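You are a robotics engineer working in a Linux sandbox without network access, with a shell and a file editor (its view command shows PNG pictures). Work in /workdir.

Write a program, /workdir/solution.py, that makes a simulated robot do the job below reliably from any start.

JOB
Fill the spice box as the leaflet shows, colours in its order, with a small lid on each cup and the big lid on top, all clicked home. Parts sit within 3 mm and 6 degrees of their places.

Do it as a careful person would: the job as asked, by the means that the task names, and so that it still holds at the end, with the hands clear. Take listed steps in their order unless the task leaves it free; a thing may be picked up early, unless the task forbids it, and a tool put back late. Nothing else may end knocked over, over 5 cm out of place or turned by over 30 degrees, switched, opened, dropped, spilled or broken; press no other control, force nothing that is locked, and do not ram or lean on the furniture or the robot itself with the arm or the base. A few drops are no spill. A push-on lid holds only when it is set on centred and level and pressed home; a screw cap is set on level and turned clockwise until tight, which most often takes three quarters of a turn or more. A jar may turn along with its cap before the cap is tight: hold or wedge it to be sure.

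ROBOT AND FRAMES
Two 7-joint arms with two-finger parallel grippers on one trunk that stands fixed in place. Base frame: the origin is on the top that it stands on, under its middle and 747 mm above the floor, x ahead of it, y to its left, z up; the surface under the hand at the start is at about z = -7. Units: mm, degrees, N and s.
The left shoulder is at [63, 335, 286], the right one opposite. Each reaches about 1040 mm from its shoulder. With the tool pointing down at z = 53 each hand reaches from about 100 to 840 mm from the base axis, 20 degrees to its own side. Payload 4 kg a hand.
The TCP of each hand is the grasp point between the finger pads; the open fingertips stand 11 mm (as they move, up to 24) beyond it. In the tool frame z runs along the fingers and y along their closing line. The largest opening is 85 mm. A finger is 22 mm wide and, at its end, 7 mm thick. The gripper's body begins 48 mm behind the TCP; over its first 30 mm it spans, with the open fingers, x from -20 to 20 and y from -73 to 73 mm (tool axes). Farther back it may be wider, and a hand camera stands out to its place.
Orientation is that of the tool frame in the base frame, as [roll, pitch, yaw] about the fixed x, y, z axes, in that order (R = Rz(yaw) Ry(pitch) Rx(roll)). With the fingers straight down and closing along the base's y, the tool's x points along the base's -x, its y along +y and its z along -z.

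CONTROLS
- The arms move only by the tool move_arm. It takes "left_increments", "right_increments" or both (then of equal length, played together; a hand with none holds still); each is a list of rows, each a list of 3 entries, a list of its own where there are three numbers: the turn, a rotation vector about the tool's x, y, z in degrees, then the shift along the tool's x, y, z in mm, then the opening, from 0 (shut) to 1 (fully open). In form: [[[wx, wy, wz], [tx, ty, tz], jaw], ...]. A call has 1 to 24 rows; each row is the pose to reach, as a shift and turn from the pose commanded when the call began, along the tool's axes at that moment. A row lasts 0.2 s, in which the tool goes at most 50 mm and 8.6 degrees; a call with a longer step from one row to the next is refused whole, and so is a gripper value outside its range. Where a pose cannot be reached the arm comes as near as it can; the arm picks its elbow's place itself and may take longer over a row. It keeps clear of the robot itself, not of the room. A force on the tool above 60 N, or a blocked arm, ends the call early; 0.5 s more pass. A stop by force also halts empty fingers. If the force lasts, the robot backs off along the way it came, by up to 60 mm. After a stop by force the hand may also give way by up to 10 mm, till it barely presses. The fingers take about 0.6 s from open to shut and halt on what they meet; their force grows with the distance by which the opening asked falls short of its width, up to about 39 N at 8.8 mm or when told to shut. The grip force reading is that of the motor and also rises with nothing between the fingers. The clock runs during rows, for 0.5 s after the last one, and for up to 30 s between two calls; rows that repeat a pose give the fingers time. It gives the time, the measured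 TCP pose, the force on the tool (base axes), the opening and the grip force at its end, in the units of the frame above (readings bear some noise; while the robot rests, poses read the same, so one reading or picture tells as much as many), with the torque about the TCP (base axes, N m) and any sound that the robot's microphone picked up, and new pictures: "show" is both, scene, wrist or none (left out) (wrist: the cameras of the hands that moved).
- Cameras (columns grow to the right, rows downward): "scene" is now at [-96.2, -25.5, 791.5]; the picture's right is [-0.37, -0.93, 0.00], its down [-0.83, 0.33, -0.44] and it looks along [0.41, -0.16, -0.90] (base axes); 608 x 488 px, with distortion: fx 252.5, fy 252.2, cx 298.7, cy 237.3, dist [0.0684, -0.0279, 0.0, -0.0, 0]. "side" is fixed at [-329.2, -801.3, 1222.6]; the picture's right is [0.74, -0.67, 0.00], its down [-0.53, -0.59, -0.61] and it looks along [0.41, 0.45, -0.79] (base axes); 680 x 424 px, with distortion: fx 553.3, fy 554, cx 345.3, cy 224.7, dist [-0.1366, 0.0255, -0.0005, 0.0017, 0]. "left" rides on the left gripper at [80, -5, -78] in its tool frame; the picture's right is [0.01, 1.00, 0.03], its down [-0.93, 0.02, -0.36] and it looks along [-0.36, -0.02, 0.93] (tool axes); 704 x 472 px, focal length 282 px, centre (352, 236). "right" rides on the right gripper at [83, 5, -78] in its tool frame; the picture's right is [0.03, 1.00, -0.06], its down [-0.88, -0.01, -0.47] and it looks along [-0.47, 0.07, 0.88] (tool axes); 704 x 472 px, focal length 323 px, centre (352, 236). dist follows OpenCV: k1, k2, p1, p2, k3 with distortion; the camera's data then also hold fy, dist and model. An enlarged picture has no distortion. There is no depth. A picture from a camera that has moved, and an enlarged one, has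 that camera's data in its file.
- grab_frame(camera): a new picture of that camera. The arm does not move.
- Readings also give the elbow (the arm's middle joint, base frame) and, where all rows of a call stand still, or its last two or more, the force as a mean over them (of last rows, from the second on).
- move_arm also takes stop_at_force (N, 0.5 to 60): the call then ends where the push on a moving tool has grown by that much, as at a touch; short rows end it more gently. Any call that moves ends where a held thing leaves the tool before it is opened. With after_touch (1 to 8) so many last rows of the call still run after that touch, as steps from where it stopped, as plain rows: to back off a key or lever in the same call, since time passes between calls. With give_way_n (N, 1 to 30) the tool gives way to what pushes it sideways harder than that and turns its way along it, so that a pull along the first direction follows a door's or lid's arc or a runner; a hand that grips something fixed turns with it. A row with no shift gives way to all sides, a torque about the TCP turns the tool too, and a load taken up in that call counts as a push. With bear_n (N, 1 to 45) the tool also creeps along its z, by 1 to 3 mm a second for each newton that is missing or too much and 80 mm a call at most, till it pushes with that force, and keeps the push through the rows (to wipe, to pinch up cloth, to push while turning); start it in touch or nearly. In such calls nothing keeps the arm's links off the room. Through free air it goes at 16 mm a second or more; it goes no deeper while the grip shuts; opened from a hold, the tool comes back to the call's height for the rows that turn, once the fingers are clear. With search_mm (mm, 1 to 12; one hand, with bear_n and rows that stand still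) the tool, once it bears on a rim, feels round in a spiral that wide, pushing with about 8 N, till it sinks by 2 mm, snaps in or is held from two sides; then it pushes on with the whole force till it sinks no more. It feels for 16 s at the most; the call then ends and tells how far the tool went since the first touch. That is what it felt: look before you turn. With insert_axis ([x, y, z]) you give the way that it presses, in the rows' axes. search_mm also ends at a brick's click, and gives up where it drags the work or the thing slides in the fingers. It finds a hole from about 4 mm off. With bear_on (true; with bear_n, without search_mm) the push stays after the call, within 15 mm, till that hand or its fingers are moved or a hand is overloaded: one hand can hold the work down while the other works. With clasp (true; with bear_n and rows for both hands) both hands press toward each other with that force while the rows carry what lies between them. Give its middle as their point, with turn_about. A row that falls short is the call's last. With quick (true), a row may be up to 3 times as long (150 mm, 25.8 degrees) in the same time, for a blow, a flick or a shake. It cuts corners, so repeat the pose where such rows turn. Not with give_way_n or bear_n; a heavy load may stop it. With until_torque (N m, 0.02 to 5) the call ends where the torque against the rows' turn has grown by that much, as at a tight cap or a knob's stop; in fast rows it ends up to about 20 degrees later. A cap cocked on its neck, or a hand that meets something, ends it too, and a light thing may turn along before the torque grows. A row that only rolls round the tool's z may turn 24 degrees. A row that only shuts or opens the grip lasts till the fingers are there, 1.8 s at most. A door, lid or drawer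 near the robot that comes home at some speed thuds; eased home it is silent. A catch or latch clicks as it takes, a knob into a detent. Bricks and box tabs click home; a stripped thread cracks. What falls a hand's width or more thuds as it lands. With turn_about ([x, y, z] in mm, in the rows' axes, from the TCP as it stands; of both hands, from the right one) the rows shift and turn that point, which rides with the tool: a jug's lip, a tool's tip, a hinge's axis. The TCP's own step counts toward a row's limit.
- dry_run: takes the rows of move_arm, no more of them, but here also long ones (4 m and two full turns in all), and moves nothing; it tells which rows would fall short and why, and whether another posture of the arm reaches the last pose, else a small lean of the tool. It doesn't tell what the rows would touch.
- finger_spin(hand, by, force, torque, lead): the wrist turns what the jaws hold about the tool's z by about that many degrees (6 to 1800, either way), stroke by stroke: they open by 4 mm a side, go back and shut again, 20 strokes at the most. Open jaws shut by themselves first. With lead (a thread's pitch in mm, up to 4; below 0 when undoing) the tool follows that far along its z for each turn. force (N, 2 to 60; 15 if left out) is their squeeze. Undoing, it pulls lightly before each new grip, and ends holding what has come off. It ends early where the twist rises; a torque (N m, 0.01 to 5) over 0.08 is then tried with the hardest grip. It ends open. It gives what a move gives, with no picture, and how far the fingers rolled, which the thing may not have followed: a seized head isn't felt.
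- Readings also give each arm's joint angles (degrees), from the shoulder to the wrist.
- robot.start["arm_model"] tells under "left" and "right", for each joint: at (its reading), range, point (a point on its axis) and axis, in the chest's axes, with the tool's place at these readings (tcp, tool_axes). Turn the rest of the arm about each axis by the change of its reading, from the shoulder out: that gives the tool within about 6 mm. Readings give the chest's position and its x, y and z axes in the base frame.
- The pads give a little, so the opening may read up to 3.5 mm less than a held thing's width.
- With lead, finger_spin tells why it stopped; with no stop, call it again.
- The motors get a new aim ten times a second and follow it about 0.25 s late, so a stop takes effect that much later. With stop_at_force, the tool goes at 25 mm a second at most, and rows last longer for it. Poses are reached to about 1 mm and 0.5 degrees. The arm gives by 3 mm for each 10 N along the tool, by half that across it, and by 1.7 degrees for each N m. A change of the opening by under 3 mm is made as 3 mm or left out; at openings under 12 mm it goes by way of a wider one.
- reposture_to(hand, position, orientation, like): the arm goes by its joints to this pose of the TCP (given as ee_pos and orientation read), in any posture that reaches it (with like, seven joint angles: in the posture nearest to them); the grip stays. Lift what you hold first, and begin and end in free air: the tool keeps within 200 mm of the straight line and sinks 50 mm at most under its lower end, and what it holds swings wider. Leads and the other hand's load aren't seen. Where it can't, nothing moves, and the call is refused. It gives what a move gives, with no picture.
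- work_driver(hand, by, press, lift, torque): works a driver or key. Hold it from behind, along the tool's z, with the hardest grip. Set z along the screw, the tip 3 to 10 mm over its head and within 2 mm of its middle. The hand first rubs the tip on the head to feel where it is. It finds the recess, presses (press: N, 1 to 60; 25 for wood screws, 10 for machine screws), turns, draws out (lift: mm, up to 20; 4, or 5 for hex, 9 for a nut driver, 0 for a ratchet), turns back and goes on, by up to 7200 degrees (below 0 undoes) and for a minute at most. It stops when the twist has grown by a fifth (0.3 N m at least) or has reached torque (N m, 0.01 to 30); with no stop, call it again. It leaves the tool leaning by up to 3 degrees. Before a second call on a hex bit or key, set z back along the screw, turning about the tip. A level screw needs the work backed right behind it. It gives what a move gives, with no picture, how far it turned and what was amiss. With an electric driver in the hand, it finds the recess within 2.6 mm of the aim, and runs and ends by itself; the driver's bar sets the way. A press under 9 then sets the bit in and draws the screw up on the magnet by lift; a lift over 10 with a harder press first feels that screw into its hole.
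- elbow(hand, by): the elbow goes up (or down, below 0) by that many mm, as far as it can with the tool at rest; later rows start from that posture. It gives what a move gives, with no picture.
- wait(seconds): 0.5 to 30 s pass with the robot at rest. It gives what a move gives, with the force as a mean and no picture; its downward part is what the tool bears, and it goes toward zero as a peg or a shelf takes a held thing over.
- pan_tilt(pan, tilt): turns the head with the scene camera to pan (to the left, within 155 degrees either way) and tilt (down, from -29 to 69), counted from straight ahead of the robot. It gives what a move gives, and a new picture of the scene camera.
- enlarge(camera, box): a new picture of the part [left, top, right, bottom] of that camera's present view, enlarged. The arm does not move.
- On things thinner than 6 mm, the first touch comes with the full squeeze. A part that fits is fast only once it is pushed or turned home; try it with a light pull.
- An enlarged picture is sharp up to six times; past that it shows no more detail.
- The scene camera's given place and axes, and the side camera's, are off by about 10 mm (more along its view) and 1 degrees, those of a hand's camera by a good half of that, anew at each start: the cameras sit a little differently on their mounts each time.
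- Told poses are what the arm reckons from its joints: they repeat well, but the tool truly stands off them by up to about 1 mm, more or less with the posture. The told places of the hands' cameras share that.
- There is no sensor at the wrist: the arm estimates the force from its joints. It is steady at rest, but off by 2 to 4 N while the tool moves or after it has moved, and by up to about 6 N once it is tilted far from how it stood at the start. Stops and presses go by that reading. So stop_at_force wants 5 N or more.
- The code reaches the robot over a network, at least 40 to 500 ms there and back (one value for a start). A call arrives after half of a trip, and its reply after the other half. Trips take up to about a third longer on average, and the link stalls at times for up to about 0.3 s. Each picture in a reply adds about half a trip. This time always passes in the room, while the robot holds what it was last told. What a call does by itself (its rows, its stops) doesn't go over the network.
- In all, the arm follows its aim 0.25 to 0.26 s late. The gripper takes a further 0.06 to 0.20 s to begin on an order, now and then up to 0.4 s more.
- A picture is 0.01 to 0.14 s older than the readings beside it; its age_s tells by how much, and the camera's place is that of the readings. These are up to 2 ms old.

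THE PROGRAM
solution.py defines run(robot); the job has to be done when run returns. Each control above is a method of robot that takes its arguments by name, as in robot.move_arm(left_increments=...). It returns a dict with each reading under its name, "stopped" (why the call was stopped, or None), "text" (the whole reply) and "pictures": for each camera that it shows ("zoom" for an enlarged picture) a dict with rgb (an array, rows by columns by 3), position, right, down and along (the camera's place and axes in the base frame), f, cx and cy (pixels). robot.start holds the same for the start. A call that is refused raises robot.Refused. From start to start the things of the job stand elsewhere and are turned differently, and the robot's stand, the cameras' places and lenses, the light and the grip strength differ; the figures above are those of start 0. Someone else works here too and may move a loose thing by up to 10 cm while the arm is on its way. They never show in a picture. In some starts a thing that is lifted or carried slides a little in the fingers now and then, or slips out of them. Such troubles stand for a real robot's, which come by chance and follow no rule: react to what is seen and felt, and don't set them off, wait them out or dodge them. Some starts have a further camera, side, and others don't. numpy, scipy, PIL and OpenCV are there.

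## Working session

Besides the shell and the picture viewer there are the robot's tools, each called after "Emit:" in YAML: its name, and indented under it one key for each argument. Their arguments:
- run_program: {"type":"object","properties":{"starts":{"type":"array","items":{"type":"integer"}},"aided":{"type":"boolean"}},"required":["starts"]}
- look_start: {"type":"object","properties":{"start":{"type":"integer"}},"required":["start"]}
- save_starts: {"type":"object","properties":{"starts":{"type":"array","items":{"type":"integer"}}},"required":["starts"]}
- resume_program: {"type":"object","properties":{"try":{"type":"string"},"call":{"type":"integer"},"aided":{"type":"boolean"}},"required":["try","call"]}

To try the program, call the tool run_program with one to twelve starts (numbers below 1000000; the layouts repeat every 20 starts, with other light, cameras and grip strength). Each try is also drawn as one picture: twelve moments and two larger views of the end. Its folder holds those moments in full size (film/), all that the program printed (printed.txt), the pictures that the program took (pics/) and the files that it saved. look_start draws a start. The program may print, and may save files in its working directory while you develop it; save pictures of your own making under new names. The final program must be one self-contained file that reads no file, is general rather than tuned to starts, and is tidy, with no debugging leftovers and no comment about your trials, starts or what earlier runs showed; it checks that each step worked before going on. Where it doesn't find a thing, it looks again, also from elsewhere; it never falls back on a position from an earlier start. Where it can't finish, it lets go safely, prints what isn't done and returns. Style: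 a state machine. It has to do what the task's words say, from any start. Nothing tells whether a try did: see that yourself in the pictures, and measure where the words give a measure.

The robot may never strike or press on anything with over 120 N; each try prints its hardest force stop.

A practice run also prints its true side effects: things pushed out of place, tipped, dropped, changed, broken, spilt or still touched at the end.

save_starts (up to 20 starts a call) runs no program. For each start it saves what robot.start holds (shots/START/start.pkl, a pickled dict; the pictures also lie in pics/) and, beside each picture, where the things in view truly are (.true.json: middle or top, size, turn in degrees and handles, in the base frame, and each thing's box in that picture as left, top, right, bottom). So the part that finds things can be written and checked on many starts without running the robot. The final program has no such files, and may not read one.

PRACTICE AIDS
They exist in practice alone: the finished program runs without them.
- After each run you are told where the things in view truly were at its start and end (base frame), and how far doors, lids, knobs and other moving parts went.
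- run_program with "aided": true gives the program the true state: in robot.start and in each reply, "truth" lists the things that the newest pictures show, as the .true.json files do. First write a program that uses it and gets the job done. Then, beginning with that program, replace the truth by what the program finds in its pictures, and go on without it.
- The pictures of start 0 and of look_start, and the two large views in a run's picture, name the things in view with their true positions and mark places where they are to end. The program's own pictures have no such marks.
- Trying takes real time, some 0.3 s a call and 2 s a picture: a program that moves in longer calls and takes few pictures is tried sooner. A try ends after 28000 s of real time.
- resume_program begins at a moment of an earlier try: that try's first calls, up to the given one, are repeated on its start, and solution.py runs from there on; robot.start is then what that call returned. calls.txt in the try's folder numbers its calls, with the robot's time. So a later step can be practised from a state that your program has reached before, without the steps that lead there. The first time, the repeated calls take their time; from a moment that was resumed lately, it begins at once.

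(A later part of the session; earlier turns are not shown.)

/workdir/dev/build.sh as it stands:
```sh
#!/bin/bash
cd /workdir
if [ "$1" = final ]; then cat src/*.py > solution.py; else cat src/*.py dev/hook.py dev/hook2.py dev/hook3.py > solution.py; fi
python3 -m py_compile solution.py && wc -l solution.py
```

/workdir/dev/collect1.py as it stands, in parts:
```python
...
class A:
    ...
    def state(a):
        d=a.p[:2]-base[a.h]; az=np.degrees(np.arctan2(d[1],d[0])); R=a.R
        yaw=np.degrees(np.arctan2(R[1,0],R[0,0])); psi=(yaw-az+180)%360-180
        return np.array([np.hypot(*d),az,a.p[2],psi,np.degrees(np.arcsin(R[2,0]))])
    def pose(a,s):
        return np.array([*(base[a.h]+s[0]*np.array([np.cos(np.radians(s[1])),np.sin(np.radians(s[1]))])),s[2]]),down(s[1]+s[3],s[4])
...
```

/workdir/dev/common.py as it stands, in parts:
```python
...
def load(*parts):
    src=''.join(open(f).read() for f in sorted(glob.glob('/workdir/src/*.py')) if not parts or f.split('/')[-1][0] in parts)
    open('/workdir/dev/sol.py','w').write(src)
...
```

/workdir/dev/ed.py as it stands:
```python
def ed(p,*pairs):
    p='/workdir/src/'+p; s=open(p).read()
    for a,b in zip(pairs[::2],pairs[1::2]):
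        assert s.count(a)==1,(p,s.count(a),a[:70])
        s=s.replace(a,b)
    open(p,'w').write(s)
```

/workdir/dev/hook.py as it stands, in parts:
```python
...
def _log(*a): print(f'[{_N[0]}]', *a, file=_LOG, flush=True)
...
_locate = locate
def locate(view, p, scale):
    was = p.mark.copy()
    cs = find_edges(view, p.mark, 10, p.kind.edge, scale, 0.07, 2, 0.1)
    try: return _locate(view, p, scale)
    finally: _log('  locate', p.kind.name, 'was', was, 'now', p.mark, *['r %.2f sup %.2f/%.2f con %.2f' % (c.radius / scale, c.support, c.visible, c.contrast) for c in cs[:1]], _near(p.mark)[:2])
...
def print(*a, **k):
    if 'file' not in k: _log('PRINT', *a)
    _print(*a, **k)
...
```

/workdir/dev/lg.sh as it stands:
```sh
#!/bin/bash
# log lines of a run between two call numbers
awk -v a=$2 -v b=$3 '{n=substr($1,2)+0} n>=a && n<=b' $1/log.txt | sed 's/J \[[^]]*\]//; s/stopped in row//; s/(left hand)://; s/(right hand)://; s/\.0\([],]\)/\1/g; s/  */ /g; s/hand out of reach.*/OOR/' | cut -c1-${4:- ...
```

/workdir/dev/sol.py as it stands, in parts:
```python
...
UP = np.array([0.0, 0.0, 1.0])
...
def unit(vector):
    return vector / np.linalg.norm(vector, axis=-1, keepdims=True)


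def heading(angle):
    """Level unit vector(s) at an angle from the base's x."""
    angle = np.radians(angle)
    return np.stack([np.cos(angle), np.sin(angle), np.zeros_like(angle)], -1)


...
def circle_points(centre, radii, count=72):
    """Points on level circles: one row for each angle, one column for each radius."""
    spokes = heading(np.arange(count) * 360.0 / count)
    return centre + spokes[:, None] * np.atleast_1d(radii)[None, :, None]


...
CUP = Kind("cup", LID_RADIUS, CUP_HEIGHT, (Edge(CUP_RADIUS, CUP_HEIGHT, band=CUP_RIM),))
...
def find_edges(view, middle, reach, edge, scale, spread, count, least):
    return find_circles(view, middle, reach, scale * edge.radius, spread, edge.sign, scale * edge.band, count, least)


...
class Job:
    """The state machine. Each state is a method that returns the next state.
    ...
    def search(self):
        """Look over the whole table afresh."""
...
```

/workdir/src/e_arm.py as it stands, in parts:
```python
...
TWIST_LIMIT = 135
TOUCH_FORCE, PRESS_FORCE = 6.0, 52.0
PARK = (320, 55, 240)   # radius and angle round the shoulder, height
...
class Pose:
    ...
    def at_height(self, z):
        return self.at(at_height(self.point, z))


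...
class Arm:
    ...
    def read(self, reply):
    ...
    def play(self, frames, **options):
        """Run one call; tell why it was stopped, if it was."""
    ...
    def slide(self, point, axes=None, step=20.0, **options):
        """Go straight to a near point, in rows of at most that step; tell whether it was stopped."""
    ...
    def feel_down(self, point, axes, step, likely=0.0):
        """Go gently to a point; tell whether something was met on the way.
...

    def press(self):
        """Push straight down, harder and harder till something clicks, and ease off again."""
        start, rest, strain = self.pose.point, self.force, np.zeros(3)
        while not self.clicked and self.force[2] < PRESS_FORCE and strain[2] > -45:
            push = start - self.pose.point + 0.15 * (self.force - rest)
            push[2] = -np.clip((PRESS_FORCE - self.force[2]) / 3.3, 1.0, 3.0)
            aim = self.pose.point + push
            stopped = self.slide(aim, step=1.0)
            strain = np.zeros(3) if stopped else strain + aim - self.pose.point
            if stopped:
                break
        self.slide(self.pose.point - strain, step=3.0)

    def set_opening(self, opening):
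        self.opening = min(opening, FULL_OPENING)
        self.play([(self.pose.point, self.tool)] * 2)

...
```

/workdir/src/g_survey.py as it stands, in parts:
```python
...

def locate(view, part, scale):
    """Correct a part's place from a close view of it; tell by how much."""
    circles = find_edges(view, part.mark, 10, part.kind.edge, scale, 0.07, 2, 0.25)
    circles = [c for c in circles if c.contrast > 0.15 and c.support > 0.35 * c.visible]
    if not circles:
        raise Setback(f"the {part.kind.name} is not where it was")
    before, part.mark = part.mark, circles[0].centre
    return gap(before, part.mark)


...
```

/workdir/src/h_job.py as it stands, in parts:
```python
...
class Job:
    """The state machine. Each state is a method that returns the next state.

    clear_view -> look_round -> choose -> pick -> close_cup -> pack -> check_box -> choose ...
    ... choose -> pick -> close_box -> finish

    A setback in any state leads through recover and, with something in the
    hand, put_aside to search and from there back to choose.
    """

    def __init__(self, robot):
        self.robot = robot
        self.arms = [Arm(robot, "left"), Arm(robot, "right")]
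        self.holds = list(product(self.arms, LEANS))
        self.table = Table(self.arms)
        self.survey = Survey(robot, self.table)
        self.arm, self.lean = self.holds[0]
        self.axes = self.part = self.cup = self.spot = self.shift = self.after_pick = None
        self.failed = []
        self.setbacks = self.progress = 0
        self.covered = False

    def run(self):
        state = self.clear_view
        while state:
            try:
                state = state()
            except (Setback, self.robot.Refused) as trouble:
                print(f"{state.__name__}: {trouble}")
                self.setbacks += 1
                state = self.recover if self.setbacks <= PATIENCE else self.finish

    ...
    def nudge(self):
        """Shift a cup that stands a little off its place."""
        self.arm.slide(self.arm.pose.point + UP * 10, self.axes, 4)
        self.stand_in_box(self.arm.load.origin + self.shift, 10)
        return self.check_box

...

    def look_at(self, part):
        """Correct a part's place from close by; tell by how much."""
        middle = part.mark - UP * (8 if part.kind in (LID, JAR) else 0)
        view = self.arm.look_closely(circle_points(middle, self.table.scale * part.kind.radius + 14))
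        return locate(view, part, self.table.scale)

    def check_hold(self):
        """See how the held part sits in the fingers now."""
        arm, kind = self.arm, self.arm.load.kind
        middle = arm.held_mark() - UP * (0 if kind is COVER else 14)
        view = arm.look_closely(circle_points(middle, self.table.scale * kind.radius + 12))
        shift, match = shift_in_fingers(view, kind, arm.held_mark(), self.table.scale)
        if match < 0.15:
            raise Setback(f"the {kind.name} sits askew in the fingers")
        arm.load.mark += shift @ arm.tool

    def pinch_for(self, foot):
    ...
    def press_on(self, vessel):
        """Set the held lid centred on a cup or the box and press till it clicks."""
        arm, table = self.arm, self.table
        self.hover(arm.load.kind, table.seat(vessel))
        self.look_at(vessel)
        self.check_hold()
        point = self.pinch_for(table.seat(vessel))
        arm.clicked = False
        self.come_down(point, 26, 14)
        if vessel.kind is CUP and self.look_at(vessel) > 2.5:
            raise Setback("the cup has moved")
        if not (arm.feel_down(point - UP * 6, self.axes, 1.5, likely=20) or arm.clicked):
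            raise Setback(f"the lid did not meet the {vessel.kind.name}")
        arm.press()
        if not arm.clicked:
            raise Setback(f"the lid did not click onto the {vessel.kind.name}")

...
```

```bash
cd /workdir && grep -h "locate cup" runs/01[1239]_*/log.txt | sed -E 's/.*sup ([0-9.]+)\/([0-9.]+) con (-?[0-9.]+).*/\1 \2 \3/' | awk '{print $1/$2, $1, $2, $3}' | sort -n | head -12; grep "locate cup" runs/01[1239]_*/log.txt | grep -E "sup 0\.[0-3]" | cut -c1-190
```

```text
0.383562 0.28 0.73 0.47
0.394737 0.30 0.76 0.28
0.394737 0.30 0.76 0.29
0.405797 0.28 0.69 0.36
0.415584 0.32 0.77 0.42
0.442857 0.31 0.70 0.34
0.444444 0.32 0.72 0.32
0.445946 0.33 0.74 0.56
0.447368 0.34 0.76 0.60
0.472222 0.34 0.72 0.39
0.493151 0.36 0.73 0.55
0.525641 0.41 0.78 0.52
runs/011_start9/log.txt:[194]   locate cup was [455.12 334.63  41.95] now [456.53 334.7   41.95] r 25.70 sup 0.32/0.72 con 0.32 [('split gra', [456.0, 335.0], [3.0, 42.0], 0), ('small cle', 
runs/012_start11/log.txt:[135]   locate cup was [366.6  139.4   36.13] now [367.95 139.65  36.13] r 25.78 sup 0.34/0.72 con 0.39 [('fennel cu', [367.0, 140.0], [-4.0, 36.0], 0), ('small cle'
runs/012_start15/log.txt:[134]   locate cup was [296.56 310.09  37.  ] now [297.11 309.84  37.  ] r 25.92 sup 0.30/0.76 con 0.29 [('lentil cu', [297.0, 310.0], [-3.0, 37.0], 0), ('small cle'
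runs/012_start16/log.txt:[204]   locate cup was [201.52 432.41  38.74] now [202.54 432.88  38.74] r 25.71 sup 0.32/0.77 con 0.42 [('fennel cu', [202.0, 433.0], [1.0, 38.0], 0), ('small cle',
runs/012_start18/log.txt:[97]   locate cup was [ 266.24 -424.39   41.21] now [ 266.65 -424.82   41.21] r 25.94 sup 0.36/0.73 con 0.55 [('chilli cu', [266.0, -424.0], [1.0, 41.0], 0), ('small
runs/012_start19/log.txt:[102]   locate cup was [256.59 436.01  39.39] now [258.01 436.6   39.39] r 25.75 sup 0.28/0.73 con 0.47 [('chilli cu', [257.0, 436.0], [2.0, 39.0], 0), ('small cle',
runs/012_start19/log.txt:[178]   locate cup was [357.21 273.61  39.22] now [358.96 272.96  39.22] r 24.93 sup 0.28/0.69 con 0.36 [('cumin cup', [357.0, 273.0], [2.0, 39.0], 0), ('small cle',
runs/013_start29/log.txt:[216]   locate cup was [455.3  335.26  41.03] now [456.57 335.35  41.03] r 25.98 sup 0.38/0.72 con 0.25 [('split gra', [456.0, 335.0], [3.0, 42.0], 0), ('small cle',
runs/019_start31/log.txt:[216]   locate cup was [408.26 -83.27  32.58] now [409.1  -84.13  32.58] r 25.68 sup 0.38/0.71 con 0.60 [('split gra', [409.0, -83.0], [-8.0, 32.0], 0), ('small cle'
runs/019_start34/log.txt:[194]   locate cup was [ 369.08 -239.16   40.17] now [ 369.62 -239.75   40.17] r 26.10 sup 0.34/0.76 con 0.60 [('turmeric ', [369.0, -239.0], [0.0, 41.0], 0), ('smal
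runs/019_start38/log.txt:[129]   locate cup was [ 369.   -354.84   40.13] now [ 369.91 -354.92   40.13] r 25.85 sup 0.33/0.74 con 0.56 [('fennel cu', [369.0, -355.0], [1.0, 41.0], 0), ('smal
runs/019_start39/log.txt:[460]   locate cup was [355.1  364.42  39.39] now [356.35 364.97  39.39] r 25.67 sup 0.31/0.70 con 0.34 [('split gra', [354.0, 366.0], [2.0, 39.0], 0), ('small cle',
runs/019_start39/log.txt:[578]   locate cup was [277.81 355.98  39.26] now [278.7  356.53  39.26] r 25.91 sup 0.30/0.76 con 0.28 [('turmeric ', [277.0, 357.0], [2.0, 39.0], 0), ('small cle',
```

```bash
cd /workdir/dev && python3 - <<'E'
from ed import ed
ed('e_arm.py',
'''    def press(self):
        """Push straight down, harder and harder till something clicks, and ease off again."""
        start, rest, strain = self.pose.point, self.force, np.zeros(3)
''','''    def feel_round(self):
        """Slide what is held about on the rim that it bears on, till it sinks in."""
        self.play([(self.pose.point, self.tool)] * 10, bear_n=SEARCH_FORCE, search_mm=5,
                  insert_axis=(-UP @ self.tool).tolist())

    def press(self):
        """Push straight down, harder and harder till something clicks, and ease off again."""
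        start, rest, strain = self.pose.point, self.force, np.zeros(3)
''',
'TOUCH_FORCE, PRESS_FORCE = 6.0, 52.0','TOUCH_FORCE, SEARCH_FORCE, PRESS_FORCE = 6.0, 20.0, 52.0')
ed('g_survey.py',
'''def locate(view, part, scale):
    """Correct a part's place from a close view of it; tell by how much."""
    circles = find_edges(view, part.mark, 10, part.kind.edge, scale, 0.07, 2, 0.25)
    circles = [c for c in circles if c.contrast > 0.15 and c.support > 0.35 * c.visible]
''','''def locate(view, part, scale, least=0.25):
    """Correct a part's place from a close view that shows at least that share of its edge; tell by how much."""
    circles = find_edges(view, part.mark, 10, part.kind.edge, scale, 0.07, 2, least)
    circles = [c for c in circles if c.contrast > 0.6 * least and c.support > 1.4 * least * c.visible]
''')
ed('h_job.py',
'''    ... choose -> pick -> close_box -> finish
''','''    ... choose -> pick -> close_box -> check_cover -> finish

    A cup that check_box finds off its place goes through pick and nudge.''',
'''        self.robot = robot
        self.arms = [Arm''','''        self.troubles = (Setback, robot.Refused, cv2.error, ValueError, LookupError)
        self.arms = [Arm''',
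'''            except (Setback, self.robot.Refused) as trouble:
                print(f"{state.__name__}''','''            except self.troubles as trouble:
                print(f"{state.__name__}''',
'''            except (Setback, self.robot.Refused) as trouble:
                print(f"finish''','''            except self.troubles as trouble:
                print(f"finish''',
'''    def look_at(self, part):
''','''    def look_at(self, part, **options):
''',
'return locate(view, part, self.table.scale)','return locate(view, part, self.table.scale, **options)',
'''        arm.load.mark += shift @ arm.tool
''','''        arm.load.mark += shift @ arm.tool * [1, 0.5, 1]     # the pads centre the knob along y
''',
'''        if vessel.kind is CUP and self.look_at(vessel) > 2.5:
''','''        if vessel.kind is CUP and self.look_at(replace(vessel), least=0.15) > 4:
''',
'''        arm.press()
        if not arm.clicked:
''','''        for on_rim in (arm.pose.point[2] > point[2] + 5.5, True):
            if on_rim and not arm.clicked:
                arm.feel_round()
            if not arm.clicked:
                arm.press()
        if not arm.clicked:
''')
s=open('hook.py').read()
s=s.replace("def locate(view, p, scale):","def locate(view, p, scale, **k):").replace("return _locate(view, p, scale)","return _locate(view, p, scale, **k)")
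open('hook.py','w').write(s)
E
sed -n 8,22p ../src/h_job.py; grep -n "self.robot" ../src/h_job.py; ./build.sh
```

```text
class Job:
    """The state machine. Each state is a method that returns the next state.

    clear_view -> look_round -> choose -> pick -> close_cup -> pack -> check_box -> choose ...
    ... choose -> pick -> close_box -> check_cover -> finish

    A cup that check_box finds off its place goes through pick and nudge.
    A setback in any state leads through recover and, with something in the
    hand, put_aside to search and from there back to choose.
    """

    def __init__(self, robot):
        self.troubles = (Setback, robot.Refused, cv2.error, ValueError, LookupError)
        self.arms = [Arm(robot, "left"), Arm(robot, "right")]
        self.holds = list(product(self.arms, LEANS))
1587 solution.py
```

```bash
cd /workdir && cat > dev/faults.py <<'E'

# ---- fault injection (development only)
_DONE = set()
def _once(k):
    if k in _DONE: return False
    _DONE.add(k); _log('PRINT FAULT', k); return True
_pf = Job.pinch_for
def _pinch_for(s, foot):
    p = _pf(s, foot); st = _TR['state']; n = len(s.table.packed)
    if st == 'close_cup' and n == 0 and _once('off0'): p = p + 3.5 * heading(30.0)
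    if st == 'close_cup' and n == 5 and _once('off5'): p = p + 3.0 * heading(160.0)
    if st == 'close_box' and _once('offc'): p = p + 4.0 * heading(250.0)
    if st == 'pack' and n in (0, 3) and _once('place%d' % n):
        r = foot - s.table.box.mark; d = unit(np.cross(UP, at_height(r, 0) + [0.01, 0, 0])); p = p + 2.9 * d
    return p
Job.pinch_for = _pinch_for
_hv = Job.hover
def _hover(s, kind, foot):
    st = _TR['state']; n = len(s.table.packed); arm = s.arm
    for state, k, h in (('close_cup', 1, 25), ('pack', 2, 25), ('close_cup', 4, 60), ('pack', 6, 50), ('close_box', 7, 30)):
        if st == state and n == k and _once('drop %s %d' % (state, k)):
            arm.slide(arm.pose.point + UP * h, step=12); w = arm.width
            arm.set_opening(w + 5); arm.set_opening(0)
    return _hv(s, kind, foot)
Job.hover = _hover
E
cp dev/faults.py dev/hook2.py; dev/build.sh
```

```text
1612 solution.py
```

Emit:
run_program:
  starts: [40,41,42,43]
  aided: true

```text
start 40: the program ran to its end; ended at 2276 s after 1590 calls; force stops 0; side effects: none; picture: runs/023_start40/film.png
truly, at the start (base frame, mm): round spice box middle [214.0, -113.0, 26.0], turned 100.0 degrees; mustard cup middle [324.0, 261.0, 16.0], turned 170.0 degrees; chilli cup middle [403.0, 76.0, 16.0], turned 169.0 degrees; fennel cup middle [150.0, 133.0, 13.0], turned 126.0 degrees; split gram cup middle [383.0, 184.0, 16.0], turned 46.0 degrees; cumin cup middle [239.0, 125.0, 16.0], turned 36.0 degrees; turmeric cup middle [311.0, 157.0, 16.0], turned 103.0 degrees; lentil cup middle [306.0, 78.0, 16.0], turned -102.0 degrees; small clear lid middle [213.0, -314.0, 8.0], turned 95.0 degrees; small clear lid middle [288.0, -319.0, 8.0], turned -92.0 degrees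; small clear lid middle [420.0, -92.0, 5.0], turned 89.0 degrees; small clear lid middle [188.0, -395.0, 8.0], turned -49.0 degrees; small clear lid middle [273.0, -402.0, 8.0], turned 65.0 degrees; small clear lid middle [353.0, -361.0, 8.0], turned -150.0 degrees; small clear lid middle [193.0, -458.0, 8.0], turned -17.0 degrees; big window lid middle [327.0, -527.0, 13.0], turned 109.0 degrees
truly, at the end (base frame, mm): round spice box middle [214.0, -113.0, 26.0], turned 100.0 degrees; mustard cup middle [215.0, -113.0, 16.0], turned 112.0 degrees; chilli cup middle [268.0, -116.0, 16.0], turned 150.0 degrees; fennel cup middle [244.0, -67.0, 16.0], turned 100.0 degrees; split gram cup middle [189.0, -65.0, 16.0], turned -2.0 degrees; cumin cup middle [160.0, -112.0, 16.0], turned 18.0 degrees; turmeric cup middle [184.0, -159.0, 16.0], turned 74.0 degrees; lentil cup middle [271.0, 113.0, 22.0], turned -127.0 degrees; small clear lid middle [215.0, -113.0, 43.0], turned 57.0 degrees; small clear lid middle [244.0, -67.0, 43.0], turned -44.0 degrees; small clear lid middle [189.0, -65.0, 43.0], turned 66.0 degrees; small clear lid middle [250.0, 129.0, 22.0], turned 53.0 degrees; small clear lid middle [184.0, -159.0, 43.0], turned 152.0 degrees; small clear lid middle [268.0, -116.0, 43.0], turned -113.0 degrees; small clear lid middle [160.0, -112.0, 43.0], turned 92.0 degrees; big window lid middle [327.0, -527.0, 13.0], turned 109.0 degrees
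close_cup: the small lid has left the fingers
pack: the closed cup has left the fingers
close_cup: the small lid has left the fingers
pack: the closed cup has left the fingers
choose: the cup of step 8 was not found
choose: the cup of step 8 was not found
choose: the cup of step 8 was not found
choose: the cup of step 8 was not found
choose: the cup of step 8 was not found
choose: the cup of step 8 was not found
choose: the cup of step 8 was not found
choose: the cup of step 8 was not found
choose: the cup of step 8 was not found
choose: the cup of step 8 was not found
Not done: step 8 (a cup with its lid), step 9 (the big lid)

start 41: the program ran to its end; ended at 2221 s after 1621 calls; force stops 0; side effects: none; picture: runs/023_start41/film.png
truly, at the start (base frame, mm): round spice box middle [303.0, -77.0, 32.0], turned -86.0 degrees; cumin cup middle [162.0, 143.0, 22.0], turned -74.0 degrees; fennel cup middle [349.0, 182.0, 22.0], turned 4.0 degrees; mustard cup middle [270.0, 327.0, 22.0], turned -18.0 degrees; split gram cup middle [344.0, 270.0, 22.0], turned -112.0 degrees; chilli cup middle [278.0, 115.0, 22.0], turned -97.0 degrees; turmeric cup middle [180.0, 342.0, 22.0], turned -32.0 degrees; lentil cup middle [274.0, 226.0, 22.0], turned 69.0 degrees; small clear lid middle [189.0, -247.0, 14.0], turned 173.0 degrees; small clear lid middle [292.0, -229.0, 14.0], turned 41.0 degrees; small clear lid middle [367.0, -220.0, 14.0], turned 166.0 degrees; small clear lid middle [223.0, -321.0, 14.0], turned 177.0 degrees; small clear lid middle [294.0, -319.0, 14.0], turned -43.0 degrees; small clear lid middle [371.0, -301.0, 14.0], turned 63.0 degrees; small clear lid middle [195.0, -385.0, 14.0], turned 102.0 degrees; big window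 lid middle [351.0, -445.0, 18.0], turned 32.0 degrees
truly, at the end (base frame, mm): round spice box middle [303.0, -77.0, 32.0], turned -86.0 degrees; cumin cup middle [303.0, -78.0, 22.0], turned -98.0 degrees; fennel cup middle [360.0, -74.0, 22.0], turned -31.0 degrees; mustard cup middle [328.0, -25.0, 22.0], turned -43.0 degrees; split gram cup middle [271.0, -30.0, 22.0], turned -160.0 degrees; chilli cup middle [245.0, -81.0, 22.0], turned -123.0 degrees; turmeric cup middle [278.0, -127.0, 22.0], turned 35.0 degrees; lentil cup middle [275.0, 177.0, 28.0], turned 2.0 degrees; small clear lid middle [328.0, -25.0, 50.0], turned 166.0 degrees; small clear lid middle [245.0, -81.0, 50.0], turned 18.0 degrees; small clear lid middle [360.0, -74.0, 50.0], turned -144.0 degrees; small clear lid middle [271.0, -30.0, 50.0], turned 166.0 degrees; small clear lid middle [275.0, 149.0, 28.0], turned 1.0 degrees; small clear lid middle [303.0, -78.0, 50.0], turned 89.0 degrees; small clear lid middle [278.0, -127.0, 50.0], turned 165.0 degrees; big window lid middle [351.0, -445.0, 18.0], turned 32.0 degrees
close_cup: the small lid has left the fingers
pack: the closed cup has left the fingers
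pick: the fingers shut to 0.0 mm and so have missed the knob
close_cup: the small lid has left the fingers
pack: the closed cup has left the fingers
choose: the cup of step 8 was not found
choose: the cup of step 8 was not found
choose: the cup of step 8 was not found
choose: the cup of step 8 was not found
choose: the cup of step 8 was not found
choose: the cup of step 8 was not found
choose: the cup of step 8 was not found
choose: the cup of step 8 was not found
choose: the cup of step 8 was not found
choose: the cup of step 8 was not found
Not done: step 8 (a cup with its lid), step 9 (the big lid)

start 42: the program ran to its end; ended at 1337 s after 841 calls; force stops 0; side effects: none; picture: runs/023_start42/film.png
truly, at the start (base frame, mm): round spice box middle [326.0, 51.0, 26.0], turned -113.0 degrees; cumin cup middle [192.0, -282.0, 16.0], turned 73.0 degrees; fennel cup middle [266.0, 497.0, 16.0], turned -46.0 degrees; mustard cup middle [353.0, 251.0, 16.0], turned 148.0 degrees; split gram cup middle [465.0, 365.0, 16.0], turned -172.0 degrees; lentil cup middle [363.0, 469.0, 16.0], turned -44.0 degrees; chilli cup middle [364.0, 333.0, 16.0], turned 178.0 degrees; turmeric cup middle [438.0, 275.0, 16.0], turned 29.0 degrees; small clear lid middle [193.0, -142.0, 8.0], turned -164.0 degrees; small clear lid middle [287.0, -135.0, 8.0], turned -41.0 degrees; small clear lid middle [379.0, -140.0, 8.0], turned 138.0 degrees; small clear lid middle [197.0, -215.0, 8.0], turned 43.0 degrees; small clear lid middle [276.0, -205.0, 8.0], turned -168.0 degrees; small clear lid middle [398.0, -212.0, 8.0], turned 108.0 degrees; small clear lid middle [259.0, 342.0, 8.0], turned -49.0 degrees; big window lid middle [314.0, -337.0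, 12.0], turned -104.0 degrees
truly, at the end (base frame, mm): round spice box middle [322.0, 54.0, 26.0], turned -114.0 degrees; cumin cup middle [322.0, 54.0, 16.0], turned 32.0 degrees; fennel cup middle [377.0, 49.0, 16.0], turned -112.0 degrees; mustard cup middle [355.0, 100.0, 16.0], turned 138.0 degrees; split gram cup middle [300.0, 105.0, 16.0], turned 139.0 degrees; lentil cup middle [267.0, 60.0, 16.0], turned -122.0 degrees; chilli cup middle [289.0, 9.0, 16.0], turned 123.0 degrees; turmeric cup middle [345.0, 4.0, 16.0], turned -8.0 degrees; small clear lid middle [289.0, 9.0, 43.0], turned -143.0 degrees; small clear lid middle [267.0, 60.0, 43.0], turned -29.0 degrees; small clear lid middle [355.0, 100.0, 43.0], turned 166.0 degrees; small clear lid middle [300.0, 105.0, 43.0], turned 75.0 degrees; small clear lid middle [377.0, 49.0, 43.0], turned -97.0 degrees; small clear lid middle [345.0, 4.0, 43.0], turned 120.0 degrees; small clear lid middle [322.0, 54.0, 43.0], turned -97.0 degrees; big window lid middle [322.0, 54.0, 70.0], turned -82.0 degrees
close_cup: the small lid has left the fingers
pack: the closed cup has left the fingers
close_cup: the small lid has left the fingers
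pack: the closed cup has left the fingers
close_box: the big lid has left the fingers
close_box: the lid did not click onto the box
The spice box is filled and closed.

start 43: the program ran to its end; ended at 1561 s after 996 calls; force stops 0; side effects: none; picture: runs/023_start43/film.png
truly, at the start (base frame, mm): round spice box middle [281.0, 4.0, 32.0], turned 163.0 degrees; fennel cup middle [318.0, 377.0, 22.0], turned -138.0 degrees; turmeric cup middle [391.0, 216.0, 22.0], turned 24.0 degrees; mustard cup middle [391.0, 321.0, 22.0], turned 108.0 degrees; split gram cup middle [442.0, 60.0, 18.0], turned -73.0 degrees; lentil cup middle [302.0, 269.0, 22.0], turned -97.0 degrees; cumin cup middle [207.0, 252.0, 22.0], turned 179.0 degrees; chilli cup middle [215.0, 431.0, 22.0], turned -11.0 degrees; small clear lid middle [231.0, -231.0, 14.0], turned 136.0 degrees; small clear lid middle [321.0, -200.0, 14.0], turned 62.0 degrees; small clear lid middle [392.0, -220.0, 14.0], turned 155.0 degrees; small clear lid middle [238.0, -305.0, 14.0], turned -18.0 degrees; small clear lid middle [301.0, -268.0, 14.0], turned -86.0 degrees; small clear lid middle [392.0, -286.0, 14.0], turned 54.0 degrees; small clear lid middle [253.0, -378.0, 14.0], turned 96.0 degrees; big window lid middle [386.0, -418.0, 19.0], turned -44.0 degrees
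truly, at the end (base frame, mm): round spice box middle [282.0, 7.0, 32.0], turned 163.0 degrees; fennel cup middle [282.0, 6.0, 22.0], turned -129.0 degrees; turmeric cup middle [335.0, 7.0, 22.0], turned 17.0 degrees; mustard cup middle [307.0, 53.0, 22.0], turned 63.0 degrees; split gram cup middle [254.0, 52.0, 22.0], turned -92.0 degrees; lentil cup middle [229.0, 6.0, 22.0], turned -115.0 degrees; cumin cup middle [256.0, -40.0, 22.0], turned 150.0 degrees; chilli cup middle [309.0, -39.0, 22.0], turned -100.0 degrees; small clear lid middle [309.0, -39.0, 48.0], turned 109.0 degrees; small clear lid middle [229.0, 6.0, 48.0], turned 88.0 degrees; small clear lid middle [256.0, -40.0, 48.0], turned -170.0 degrees; small clear lid middle [282.0, 6.0, 48.0], turned 31.0 degrees; small clear lid middle [307.0, 53.0, 48.0], turned -59.0 degrees; small clear lid middle [335.0, 7.0, 48.0], turned 53.0 degrees; small clear lid middle [254.0, 52.0, 48.0], turned 114.0 degrees; big window lid middle [282.0, 7.0, 74.0], turned 28.0 degrees
close_cup: the lid did not click onto the cup
close_cup: the small lid has left the fingers
pack: the closed cup has left the fingers
pick: the fingers shut to 0.0 mm and so have missed the knob
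close_cup: the small lid has left the fingers
pack: the closed cup has left the fingers
close_box: the big lid has left the fingers
close_box: the lid did not click onto the box
The spice box is filled and closed.
```

```bash
cd /workdir && for r in 40 41 42 43; do echo == $r; grep -E "PRINT|STATE nudge|review|since the first" runs/023_start$r/log.txt | grep -v "not found" | sed -E 's/\. move.*J \[[^]]*\]//; s/ +/ /g; s/review True \[[^]]*\]//' | awk '!(/turn/ && n++>12)' | cut -c1-200 | head -32; done
```

```text
== 40
[99] PRINT FAULT off0
[114] the left tool went since the first touch: [1.6, -1.7, -3.1] heard: snap stopped in row 10 (left hand): it sank and bears again, or is held from two sides
[120] PRINT FAULT place0
[129]  turn -2.4 off {0: 2.4}
[137] STATE nudge
[146]  turn -2.4 off {0: 1.0}
[158] PRINT FAULT drop close_cup 1
[161] PRINT close_cup: the small lid has left the fingers
[210]  turn -2.4 off {0: 1.0}
[251]  turn -2.4 off {0: 1.0, 1: 0.6}
[273] PRINT FAULT drop pack 2
[276] PRINT pack: the closed cup has left the fingers
[327]  turn -2.4 off {0: 1.0, 1: 0.4}
[355]  turn -2.4 off {0: 1.0, 1: 0.5, 2: 0.8}
[385] PRINT FAULT place3
[395]  turn -2.4 off {0: 1.1, 1: 0.6, 2: 0.7, 3: 2.9}
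[403] STATE nudge
[412]  turn -2.4 off {0: 1.0, 1: 0.6, 2: 0.7, 3: 0.7}
[424] PRINT FAULT drop close_cup 4
[427] PRINT close_cup: the small lid has left the fingers
[476]  turn -2.4 off {0: 1.0, 1: 0.6, 2: 0.6, 3: 0.7}
[516]  turn -2.4 off {0: 0.9, 1: 0.6, 2: 0.7, 3: 0.6, 4: 0.9}
[529] PRINT FAULT off5
[535] the right tool went since the first touch: [-0.4, 3.1, -4.6] heard: snap stopped in row 10 (right hand): it sank and bears again, or is held from two sides
[548]  turn -2.4 off {0: 0.9, 1: 0.6, 2: 0.7, 3: 0.6, 4: 0.8, 5: 0.8}
[570] PRINT FAULT drop pack 6
[573] PRINT pack: the closed cup has left the fingers
[622]  turn -2.4 off {0: 1.0, 1: 0.4, 2: 0.9, 3: 0.8, 4: 0.8, 5: 0.9}
[723]  turn -2.4 off {0: 1.0, 1: 0.4, 2: 0.9, 3: 0.8, 4: 0.8, 5: 0.9}
[1590] PRINT Not done: step 8 (a cup with its lid), step 9 (the big lid)
== 41
[98] PRINT FAULT off0
[119] the right tool went since the first touch: [-6.2, 2.3, -2.5]
[128] PRINT FAULT place0
[137]  turn 3.2 off {0: 3.4}
[149] STATE nudge
[158]  turn 3.2 off {0: 1.0}
[166] PRINT FAULT drop close_cup 1
[169] PRINT close_cup: the small lid has left the fingers
[219]  turn 3.2 off {0: 1.0}
[265]  turn 3.2 off {0: 1.0, 1: 0.4}
[292] PRINT FAULT drop pack 2
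[295] PRINT pack: the closed cup has left the fingers
[344]  turn 3.2 off {0: 1.0, 1: 0.5}
[371]  turn 3.2 off {0: 1.0, 1: 0.4, 2: 1.2}
[403] PRINT FAULT place3
[412]  turn 3.2 off {0: 0.9, 1: 0.5, 2: 1.2, 3: 2.4}
[420] STATE nudge
[429]  turn 3.2 off {0: 0.9, 1: 0.5, 2: 1.2, 3: 1.0}
[438] PRINT pick: the fingers shut to 0.0 mm and so have missed the knob
[488]  turn 3.2 off {0: 0.9, 1: 0.5, 2: 1.2, 3: 1.0}
[496] PRINT FAULT drop close_cup 4
[499] PRINT close_cup: the small lid has left the fingers
[549]  turn 3.2 off {0: 0.9, 1: 0.5, 2: 1.2, 3: 1.0}
[590]  turn 3.2 off {0: 1.0, 1: 0.5, 2: 1.2, 3: 1.0, 4: 0.8}
[603] PRINT FAULT off5
[631]  turn 3.2 off {0: 0.7, 1: 0.5, 2: 1.2, 3: 1.1, 4: 0.8, 5: 1.6}
[655] PRINT FAULT drop pack 6
[658] PRINT pack: the closed cup has left the fingers
[707]  turn 3.2 off {0: 0.7, 1: 0.5, 2: 1.2, 3: 1.0, 4: 0.8, 5: 1.6}
[1621] PRINT Not done: step 8 (a cup with its lid), step 9 (the big lid)
== 42
[96] PRINT FAULT off0
[120] the left tool went since the first touch: [-1.6, 0.6, -4.3] heard: snap stopped in row 10 (left hand): it sank and bears again, or is held from two sides
[125] PRINT FAULT place0
[134]  turn -5.7 off {0: 2.0}
[142] PRINT FAULT drop close_cup 1
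[145] PRINT close_cup: the small lid has left the fingers
[196]  turn -5.7 off {0: 1.9}
[236]  turn -5.7 off {0: 2.0, 1: 0.2}
[257] PRINT FAULT drop pack 2
[260] PRINT pack: the closed cup has left the fingers
[309]  turn -5.7 off {0: 1.9, 1: 0.1}
[330]  turn -5.7 off {0: 1.9, 1: 0.2, 2: 0.8}
[361] PRINT FAULT place3
[370]  turn -5.7 off {0: 2.0, 1: 0.2, 2: 0.8, 3: 3.2}
[378] STATE nudge
[387]  turn -5.7 off {1: 0.1, 2: 0.8, 0: 0.5}
[395] STATE nudge
[404]  turn -5.7 off {1: 0.1, 2: 0.8, 0: 0.5, 3: 0.2}
[412] PRINT FAULT drop close_cup 4
[415] PRINT close_cup: the small lid has left the fingers
[465]  turn -5.7 off {1: 0.1, 2: 0.8, 0: 0.5, 3: 0.2}
[505]  turn -5.7 off {1: 0.1, 2: 0.8, 0: 0.5, 3: 0.2, 4: 0.8}
[518] PRINT FAULT off5
[535] the left tool went since the first touch: [2.6, 4.6, -1.1]
[552]  turn -5.7 off {1: 0.1, 2: 0.8, 0: 0.5, 3: 0.2, 4: 0.8, 5: 0.8}
[573] PRINT FAULT drop pack 6
[576] PRINT pack: the closed cup has left the fingers
[624]  turn -5.7 off {1: 0.1, 2: 0.8, 0: 0.5, 3: 0.2, 4: 0.8, 5: 0.9}
[649]  turn -5.7 off {1: 0.2, 2: 0.8, 0: 0.5, 3: 0.2, 4: 0.8, 5: 0.8, 6: 0.1}
[660] PRINT FAULT drop close_box 7
[663] PRINT close_box: the big lid has left the fingers
[722] PRINT FAULT offc
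== 43
[96] PRINT FAULT off0
[111] the left tool went since the first touch: [-4.8, 2.5, 0.0]
[119] PRINT close_cup: the lid did not click onto the cup
[174]  turn 0.5 off {}
[206] PRINT FAULT place0
[215]  turn 0.5 off {0: 3.0}
[227] STATE nudge
[236]  turn 0.5 off {0: 0.5}
[248] PRINT FAULT drop close_cup 1
[251] PRINT close_cup: the small lid has left the fingers
[299]  turn 0.5 off {0: 0.5}
[339]  turn 0.5 off {0: 0.5, 1: 0.7}
[365] PRINT FAULT drop pack 2
[368] PRINT pack: the closed cup has left the fingers
[416]  turn 0.5 off {0: 0.5, 1: 0.7}
[439]  turn 0.5 off {0: 0.5, 1: 0.8, 2: 0.2}
[450] PRINT pick: the fingers shut to 0.0 mm and so have missed the knob
[497]  turn 0.5 off {0: 0.5, 1: 0.7, 2: 0.2}
[532] PRINT FAULT place3
[542]  turn 0.5 off {0: 0.5, 1: 0.8, 2: 0.2, 3: 3.2}
[550] STATE nudge
[559]  turn 0.5 off {0: 0.5, 1: 0.8, 2: 0.2, 3: 0.1}
[567] PRINT FAULT drop close_cup 4
[570] PRINT close_cup: the small lid has left the fingers
[620]  turn 0.5 off {0: 0.5, 1: 0.7, 2: 0.2, 3: 0.1}
[660]  turn 0.5 off {0: 0.5, 1: 0.7, 2: 0.2, 3: 0.1, 4: 0.3}
[674] PRINT FAULT off5
[705]  turn 0.5 off {0: 0.5, 1: 0.7, 2: 0.2, 3: 0.1, 4: 0.3, 5: 0.2}
[733] PRINT FAULT drop pack 6
[736] PRINT pack: the closed cup has left the fingers
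[820] PRINT FAULT drop close_box 7
[823] PRINT close_box: the big lid has left the fingers
```

```bash
cd /workdir && dev/lg.sh runs/023_start41 430 438 200; echo; dev/lg.sh runs/023_start43 440 450 200 | tail -7; grep "part small" runs/023_start41/log.txt | grep -E "^\[(344|488)\]" | cut -c1-70;  echo; dev/lg.sh runs/023_start43 96 119 150 | sed 's/\. move//'; echo; dev/lg.sh runs/023_start42 722 750 150| sed 's/\. move//'
```

```text
[431] . move l 10 638.6 [291.5, -230.4, 85.6] F [-0.5, -0.6, -0.1] w 30.0 
[432] locate small lid was [ 290.66 -229.19 25.32] now [ 291.83 -229.75 25.32] r 6.77 sup 0.68/1.00 con 0.59 [('small cle', [292, -229], [1, 26], 0)]
[433] . move l 3 639.9 [291, -229.3, 58.2] F [-1, -0.1, -1.7] w 30.0 
[434] . move l 3 641.0 [292.4, -229.7, 48.6] F [-0.7, 1, -0.2] w 30.0 
[435] . move l 4 642.2 [293.2, -230.3, 47.8] F [-2, -0.3, -0.3] w 30.0 3 TOUCH
[436] . move l 3 643.3 [290.3, -228.9, 38.2] F [-0.6, 0.3, 1.8] w 30.0 
[437] . move l 4 644.7 [292.5, -229.8, 35.1] F [-0.7, -1.1, 0.2] w 30.0 
[438] . move l 2 646.0 [292.6, -229.8, 35] F [-1, -1.6, -0.4] w 0.0 
[438] PRINT pick: the fingers shut to 0.0 mm and so have missed the knob
[438] STATE recover

[446] . move r 3 710.1 [255.7, -378.2, 61] F [0.4, -2, 1.3] w 29.6 
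[447] . move r 4 711.6 [257, -378.4, 50.6] F [-0.8, -2.4, 1.2] w 29.6 
[448] . move r 3 712.8 [256.8, -377.4, 41] F [1.2, -2.4, 1.1] w 29.6 
[449] . move r 4 714.2 [257.1, -378.8, 37.4] F [-0.3, -3.4, 2.8] w 29.6 
[450] . move r 2 715.6 [257.1, -378.8, 36.2] F [-1.2, -3.8, 1.2] w 0.0 
[450] PRINT pick: the fingers shut to 0.0 mm and so have missed the knob
[450] STATE recover
[344]    part small lid None [ 222.31 -317.6    25.35] 6 [('small cle'
[344]    part small lid None [ 290.66 -229.19   25.32] 6 [('small cle'
[344]    part small lid None [ 193.81 -384.3    25.34] 6 [('small cle'
[344]    part small lid None [ 292.69 -319.     25.23] 5 [('small cle'
[488]    part small lid None [ 193.91 -384.52   25.26] 6 [('small cle'
[488]    part small lid None [ 292.74 -319.02   24.96] 5 [('small cle'
[488]    part small lid None [ 268.64 -254.43   25.24] 4 [('small cle'

[96] inhand small lid [316.58 376.26 108.55] [('fennel cu', [318, 377], [3, 41], 0), ('small cle', [317, 376], [86, 109], 1)]
[96] sag 0.00 match 0.48 sway 0.50 small lid
[96] aim tcp [317.64 376.79 69.46] foot [317.67 376.54 36.05]
[96] PRINT FAULT off0
[97]  l 3 152.1 [320.9, 378.2, 94.9] F [0.6, 1.1, 0.1] w 13.2 
[98]  l 3 153.3 [320.6, 378.2, 86] F [0.1, 0.3, 0.3] w 13.2 
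[99]  l 2 154.4 [320.6, 379.2, 82.8] F [0.2, -0.6, 0.3] w 13.2 
[100] locate cup was [317.67 376.54 40.82] now [317.76 376.68 40.82] r 25.77 sup 0.53/0.68 con 0.41 [('fennel cu', [318, 377], [3, 41], 0), ('small cl
[101]  l 14 157.0 [321.4, 378.3, 74.6] F [-0.6, 0.5, 0] w 13.2 9 TOUCH
[102]  l 4 158.4 [321.6, 378.5, 74.4] F [-0.4, 0.6, 8.2] w 13.2 
[103]  l 5 160.1 [322.2, 378.6, 74.3] F [-1.7, 0.7, 16] w 13.2 
[104]  l 5 161.7 [322.3, 378.6, 74.1] F [-0.5, 1.6, 23.7] w 13.2 
[105]  l 5 163.3 [321.7, 378.5, 73.5] F [-0.2, 0.7, 28.3] w 13.2 
[106]  l 5 164.9 [321.2, 378.4, 72.8] F [-1.5, 1, 35.4] w 13.2 
[107]  l 5 166.6 [321.3, 378.3, 72.7] F [-1.5, 0.9, 44] w 13.6 
[108]  l 4 168.0 [321.2, 378.1, 72.3] F [-2.5, 0.9, 49.8] w 13.6 
[109]  l 3 169.2 [321.4, 378.1, 72.3] F [-2.8, 1, 52.7] w 13.6 
[110]  l 8 171.5 [322, 378.8, 73] F [0.4, 1, 3.7] w 13.6 
[111]  l 10 188.5 [317.6, 381.7, 73.1] F [-1.1, -0.9, 7.6] w 13.6 the left tool went since the first touch: [-4.8, 2.5, 0]
[112]  l 4 189.9 [317.6, 381.8, 72.9] F [-1.1, -0.9, 15.9] w 13.6 
[113]  l 5 191.6 [317.8, 381.8, 72.7] F [-2.7, 0.9, 24.8] w 13.6 
[114]  l 5 193.2 [317.9, 381.7, 72.3] F [-1.8, -1, 31.7] w 13.6 
[115]  l 5 194.8 [317.9, 381.5, 72.1] F [-2.2, -0.4, 39.5] w 13.6 
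[116]  l 5 196.5 [318.2, 381.5, 71.9] F [-2.2, -0.4, 47.8] w 13.6 
[117]  l 3 197.7 [318.3, 381.5, 71.8] F [-1.6, -0.6, 50.1] w 13.6 
[118]  l 3 198.9 [318.3, 381.6, 71.8] F [-0.3, -0.5, 52.8] w 13.6 
[119]  l 7 201.0 [318.9, 382, 72.5] F [0.3, -0.9, 12.6] w 13.6 
[119] PRINT close_cup: the lid did not click onto the cup
[119] STATE recover

[722] inhand big lid [286.32 -5.94 112.62] [('big windo', [287, -5], [101, 136], 0)]
[722] sag 0.00 match 0.76 sway -0.25 big lid
[722] aim tcp [326.51 53.24 90.31] foot [324.72 50.89 52.51]
[722] PRINT FAULT offc
[723]  r 5 1118.4 [324.5, 49.4, 116.3] F [1.7, -2.9, -1] w 28.0 
[724]  r 4 1119.8 [325.5, 49.6, 106] F [0.6, -2.5, -0.4] w 28.0 
[725]  r 2 1120.9 [325.6, 49.8, 104.8] F [0.3, -2.1, 0.3] w 28.0 
[726]  r 15 1123.5 [325.1, 49.7, 95.4] F [-0.6, -2, -0.5] w 28.0 10 TOUCH
[727]  r 4 1125.0 [325.4, 50.2, 94.9] F [-0.3, -1.5, 4.8] w 28.0 
[728]  r 5 1126.7 [325.4, 50.3, 94.7] F [0.2, -2.3, 11.5] w 28.0 
[729]  r 5 1128.3 [325.5, 50.4, 94.7] F [-0.1, -1.9, 14.7] w 28.0 
[730]  r 5 1130.0 [325.5, 50.5, 94.7] F [-1.1, -3.6, 21] w 28.0 
[731]  r 5 1131.7 [325.5, 50.5, 94.7] F [-0.3, -3.2, 26.2] w 28.0 
[732]  r 5 1133.4 [325.4, 50.4, 94.7] F [-0.7, -1, 31] w 28.0 
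[733]  r 5 1135.0 [325.4, 50.4, 94.6] F [-1.6, -2.7, 37.1] w 28.0 
[734]  r 5 1136.7 [325.4, 50.4, 94.6] F [-0.8, -2.5, 42.2] w 28.0 
[735]  r 5 1138.3 [325.4, 50.3, 94.6] F [-1.6, -2.5, 48] w 28.0 
[736]  r 3 1139.6 [325.3, 50.3, 94.6] F [-0.4, -1.6, 49] w 28.0 
[737]  r 3 1140.8 [325.3, 50.2, 94.6] F [-0.6, -0.6, 50.3] w 28.0 
[738]  r 3 1142.1 [325.3, 50.1, 94.6] F [0.6, 0.7, 51.6] w 28.0 
[739]  r 3 1143.3 [325.3, 50.1, 94.6] F [0.4, 0.1, 53.4] w 28.0 
[740]  r 12 1146.4 [325.6, 50.4, 94.6] F [-0.8, -2.1, 1.4] w 28.0 
[741]  r 10 1163.7 [321.1, 53.4, 94.3] F [-1.9, -3.7, 8.4] w 28.0 the right tool went since the first touch: [-4.4, 2.9, -0.2]
[742]  r 4 1165.1 [321.1, 53.4, 94.3] F [-1.4, -4.6, 13.1] w 28.0 
[743]  r 5 1166.8 [321.2, 53.5, 94.2] F [-2.2, -6.1, 19.2] w 28.0 
[744]  r 5 1168.5 [321.2, 53.6, 94.2] F [-2.9, -7.7, 25] w 28.0 
[745]  r 5 1170.1 [321.3, 53.6, 94.2] F [-3.7, -7.6, 31] w 28.0 
[746]  r 5 1171.8 [321.3, 53.7, 94.2] F [-3, -7, 35.9] w 28.0 
[747]  r 5 1173.5 [321.3, 53.7, 94.2] F [-3.7, -7.2, 41.4] w 28.0 
[748]  r 5 1175.1 [321.4, 53.7, 94.2] F [-4.5, -6.8, 46.8] w 28.0 
[749]  r 3 1176.4 [321.4, 53.7, 94.2] F [-3.6, -6.2, 50] w 28.0 
[750]  r 3 1177.7 [321.4, 53.7, 94.2] F [-2.2, -5.1, 51.2] w 28.0 
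```

```bash
cd /workdir && cat > dev/touch.py <<'E'
import re,sys,glob,numpy as np
vec=lambda x:np.array(x.replace(',',' ').split(),float)
A={'close_cup':[],'close_box':[]}
for f in sys.argv[1:]:
    try: L=open(f+'/log.txt').read()
    except: continue
    for b in re.split(r'STATE ',L):
        if not b.startswith(('close_cup','close_box')): continue
        m=re.search(r'aim tcp \[([^\]]*)\]',b)
        if not m or 'FAULT' in b: continue
        aim=vec(m[1]); rows=re.findall(r'\. move \w \d+ \S+ \[([^\]]*)\] F \[([^\]]*)\].*?J \[[^\]]*\](.*)',b[m.end():])
        for p,F,x in rows:
            if 'heard' in x: break
            if vec(F)[2]>11: A[b[:9]].append(round(vec(p)[2]-aim[2],1)); break
for k,a in A.items(): a=np.sort(a); print(k,len(a),a.mean().round(2),a.std().round(2),a[:4],a[-8:])
E
python3 dev/touch.py runs/01[1239]_*; python3 dev/touch.py runs/023*
```

```text
close_cup 138 1.24 1.12 [-1.5 -0.8 -0.8 -0.6] [3.1 3.2 3.4 3.6 4.2 4.3 5.7 6. ]
close_box 26 0.92 0.65 [-1.3 -0.3  0.4  0.4] [1.3 1.3 1.3 1.4 1.4 1.6 1.7 2.2]
close_cup 17 1.6 0.93 [0.3 0.4 0.7 0.8] [1.6 1.9 1.9 2.1 2.4 2.5 3.2 3.7]
close_box 2 0.9 0.1 [0.8 1. ] [0.8 1. ]
```

```bash
cd /workdir/dev && python3 - <<'E'
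from ed import ed
ed('e_arm.py',
'''    def feel_round(self):
        """Slide what is held about on the rim that it bears on, till it sinks in."""
        self.play([(self.pose.point, self.tool)] * 10, bear_n=SEARCH_FORCE, search_mm=5,
                  insert_axis=(-UP @ self.tool).tolist())
''','''    def tap_round(self, axes):
        """Lift what stands on a rim and set it down a little to each side in turn; tell whether it sank in."""
        rim = self.pose.point
        for spot in circle_points(rim, 3.2, 6)[:, 0]:
            self.slide(at_height(self.pose.point, rim[2] + 5), axes)
            self.slide(spot + UP * 5, axes)
            self.feel_down(spot - UP * 8, axes, 1.5)
            if self.clicked or self.pose.point[2] < rim[2] - 1.5:
                return True
        return False
''',
'TOUCH_FORCE, SEARCH_FORCE, PRESS_FORCE = 6.0, 20.0, 52.0','TOUCH_FORCE, PRESS_FORCE = 6.0, 52.0')
ed('h_job.py',
'''        for on_rim in (arm.pose.point[2] > point[2] + 5.5, True):
            if on_rim and not arm.clicked:
                arm.feel_round()
            if not arm.clicked:
                arm.press()
''','''        arm.press()
        if not arm.clicked and arm.tap_round(self.axes):
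            arm.press()
''')
E
cat > hook2.py <<'E'

# ---- fault injection (development only)
_DONE = set()
def _once(k):
    if k in _DONE: return False
    _DONE.add(k); _log('PRINT FAULT', k); return True
_pf = Job.pinch_for
def _pinch_for(s, foot):
    p = _pf(s, foot); st = _TR['state']; n = len(s.table.packed)
    if st == 'close_cup' and n in (0, 2, 4, 6) and _once('off%d' % n): p = p + 3.6 * heading(30.0 + 50 * n)
    if st == 'close_box' and _once('offc'): p = p + 4.0 * heading(250.0)
    return p
Job.pinch_for = _pinch_for
E
./build.sh
```

```text
1604 solution.py
```

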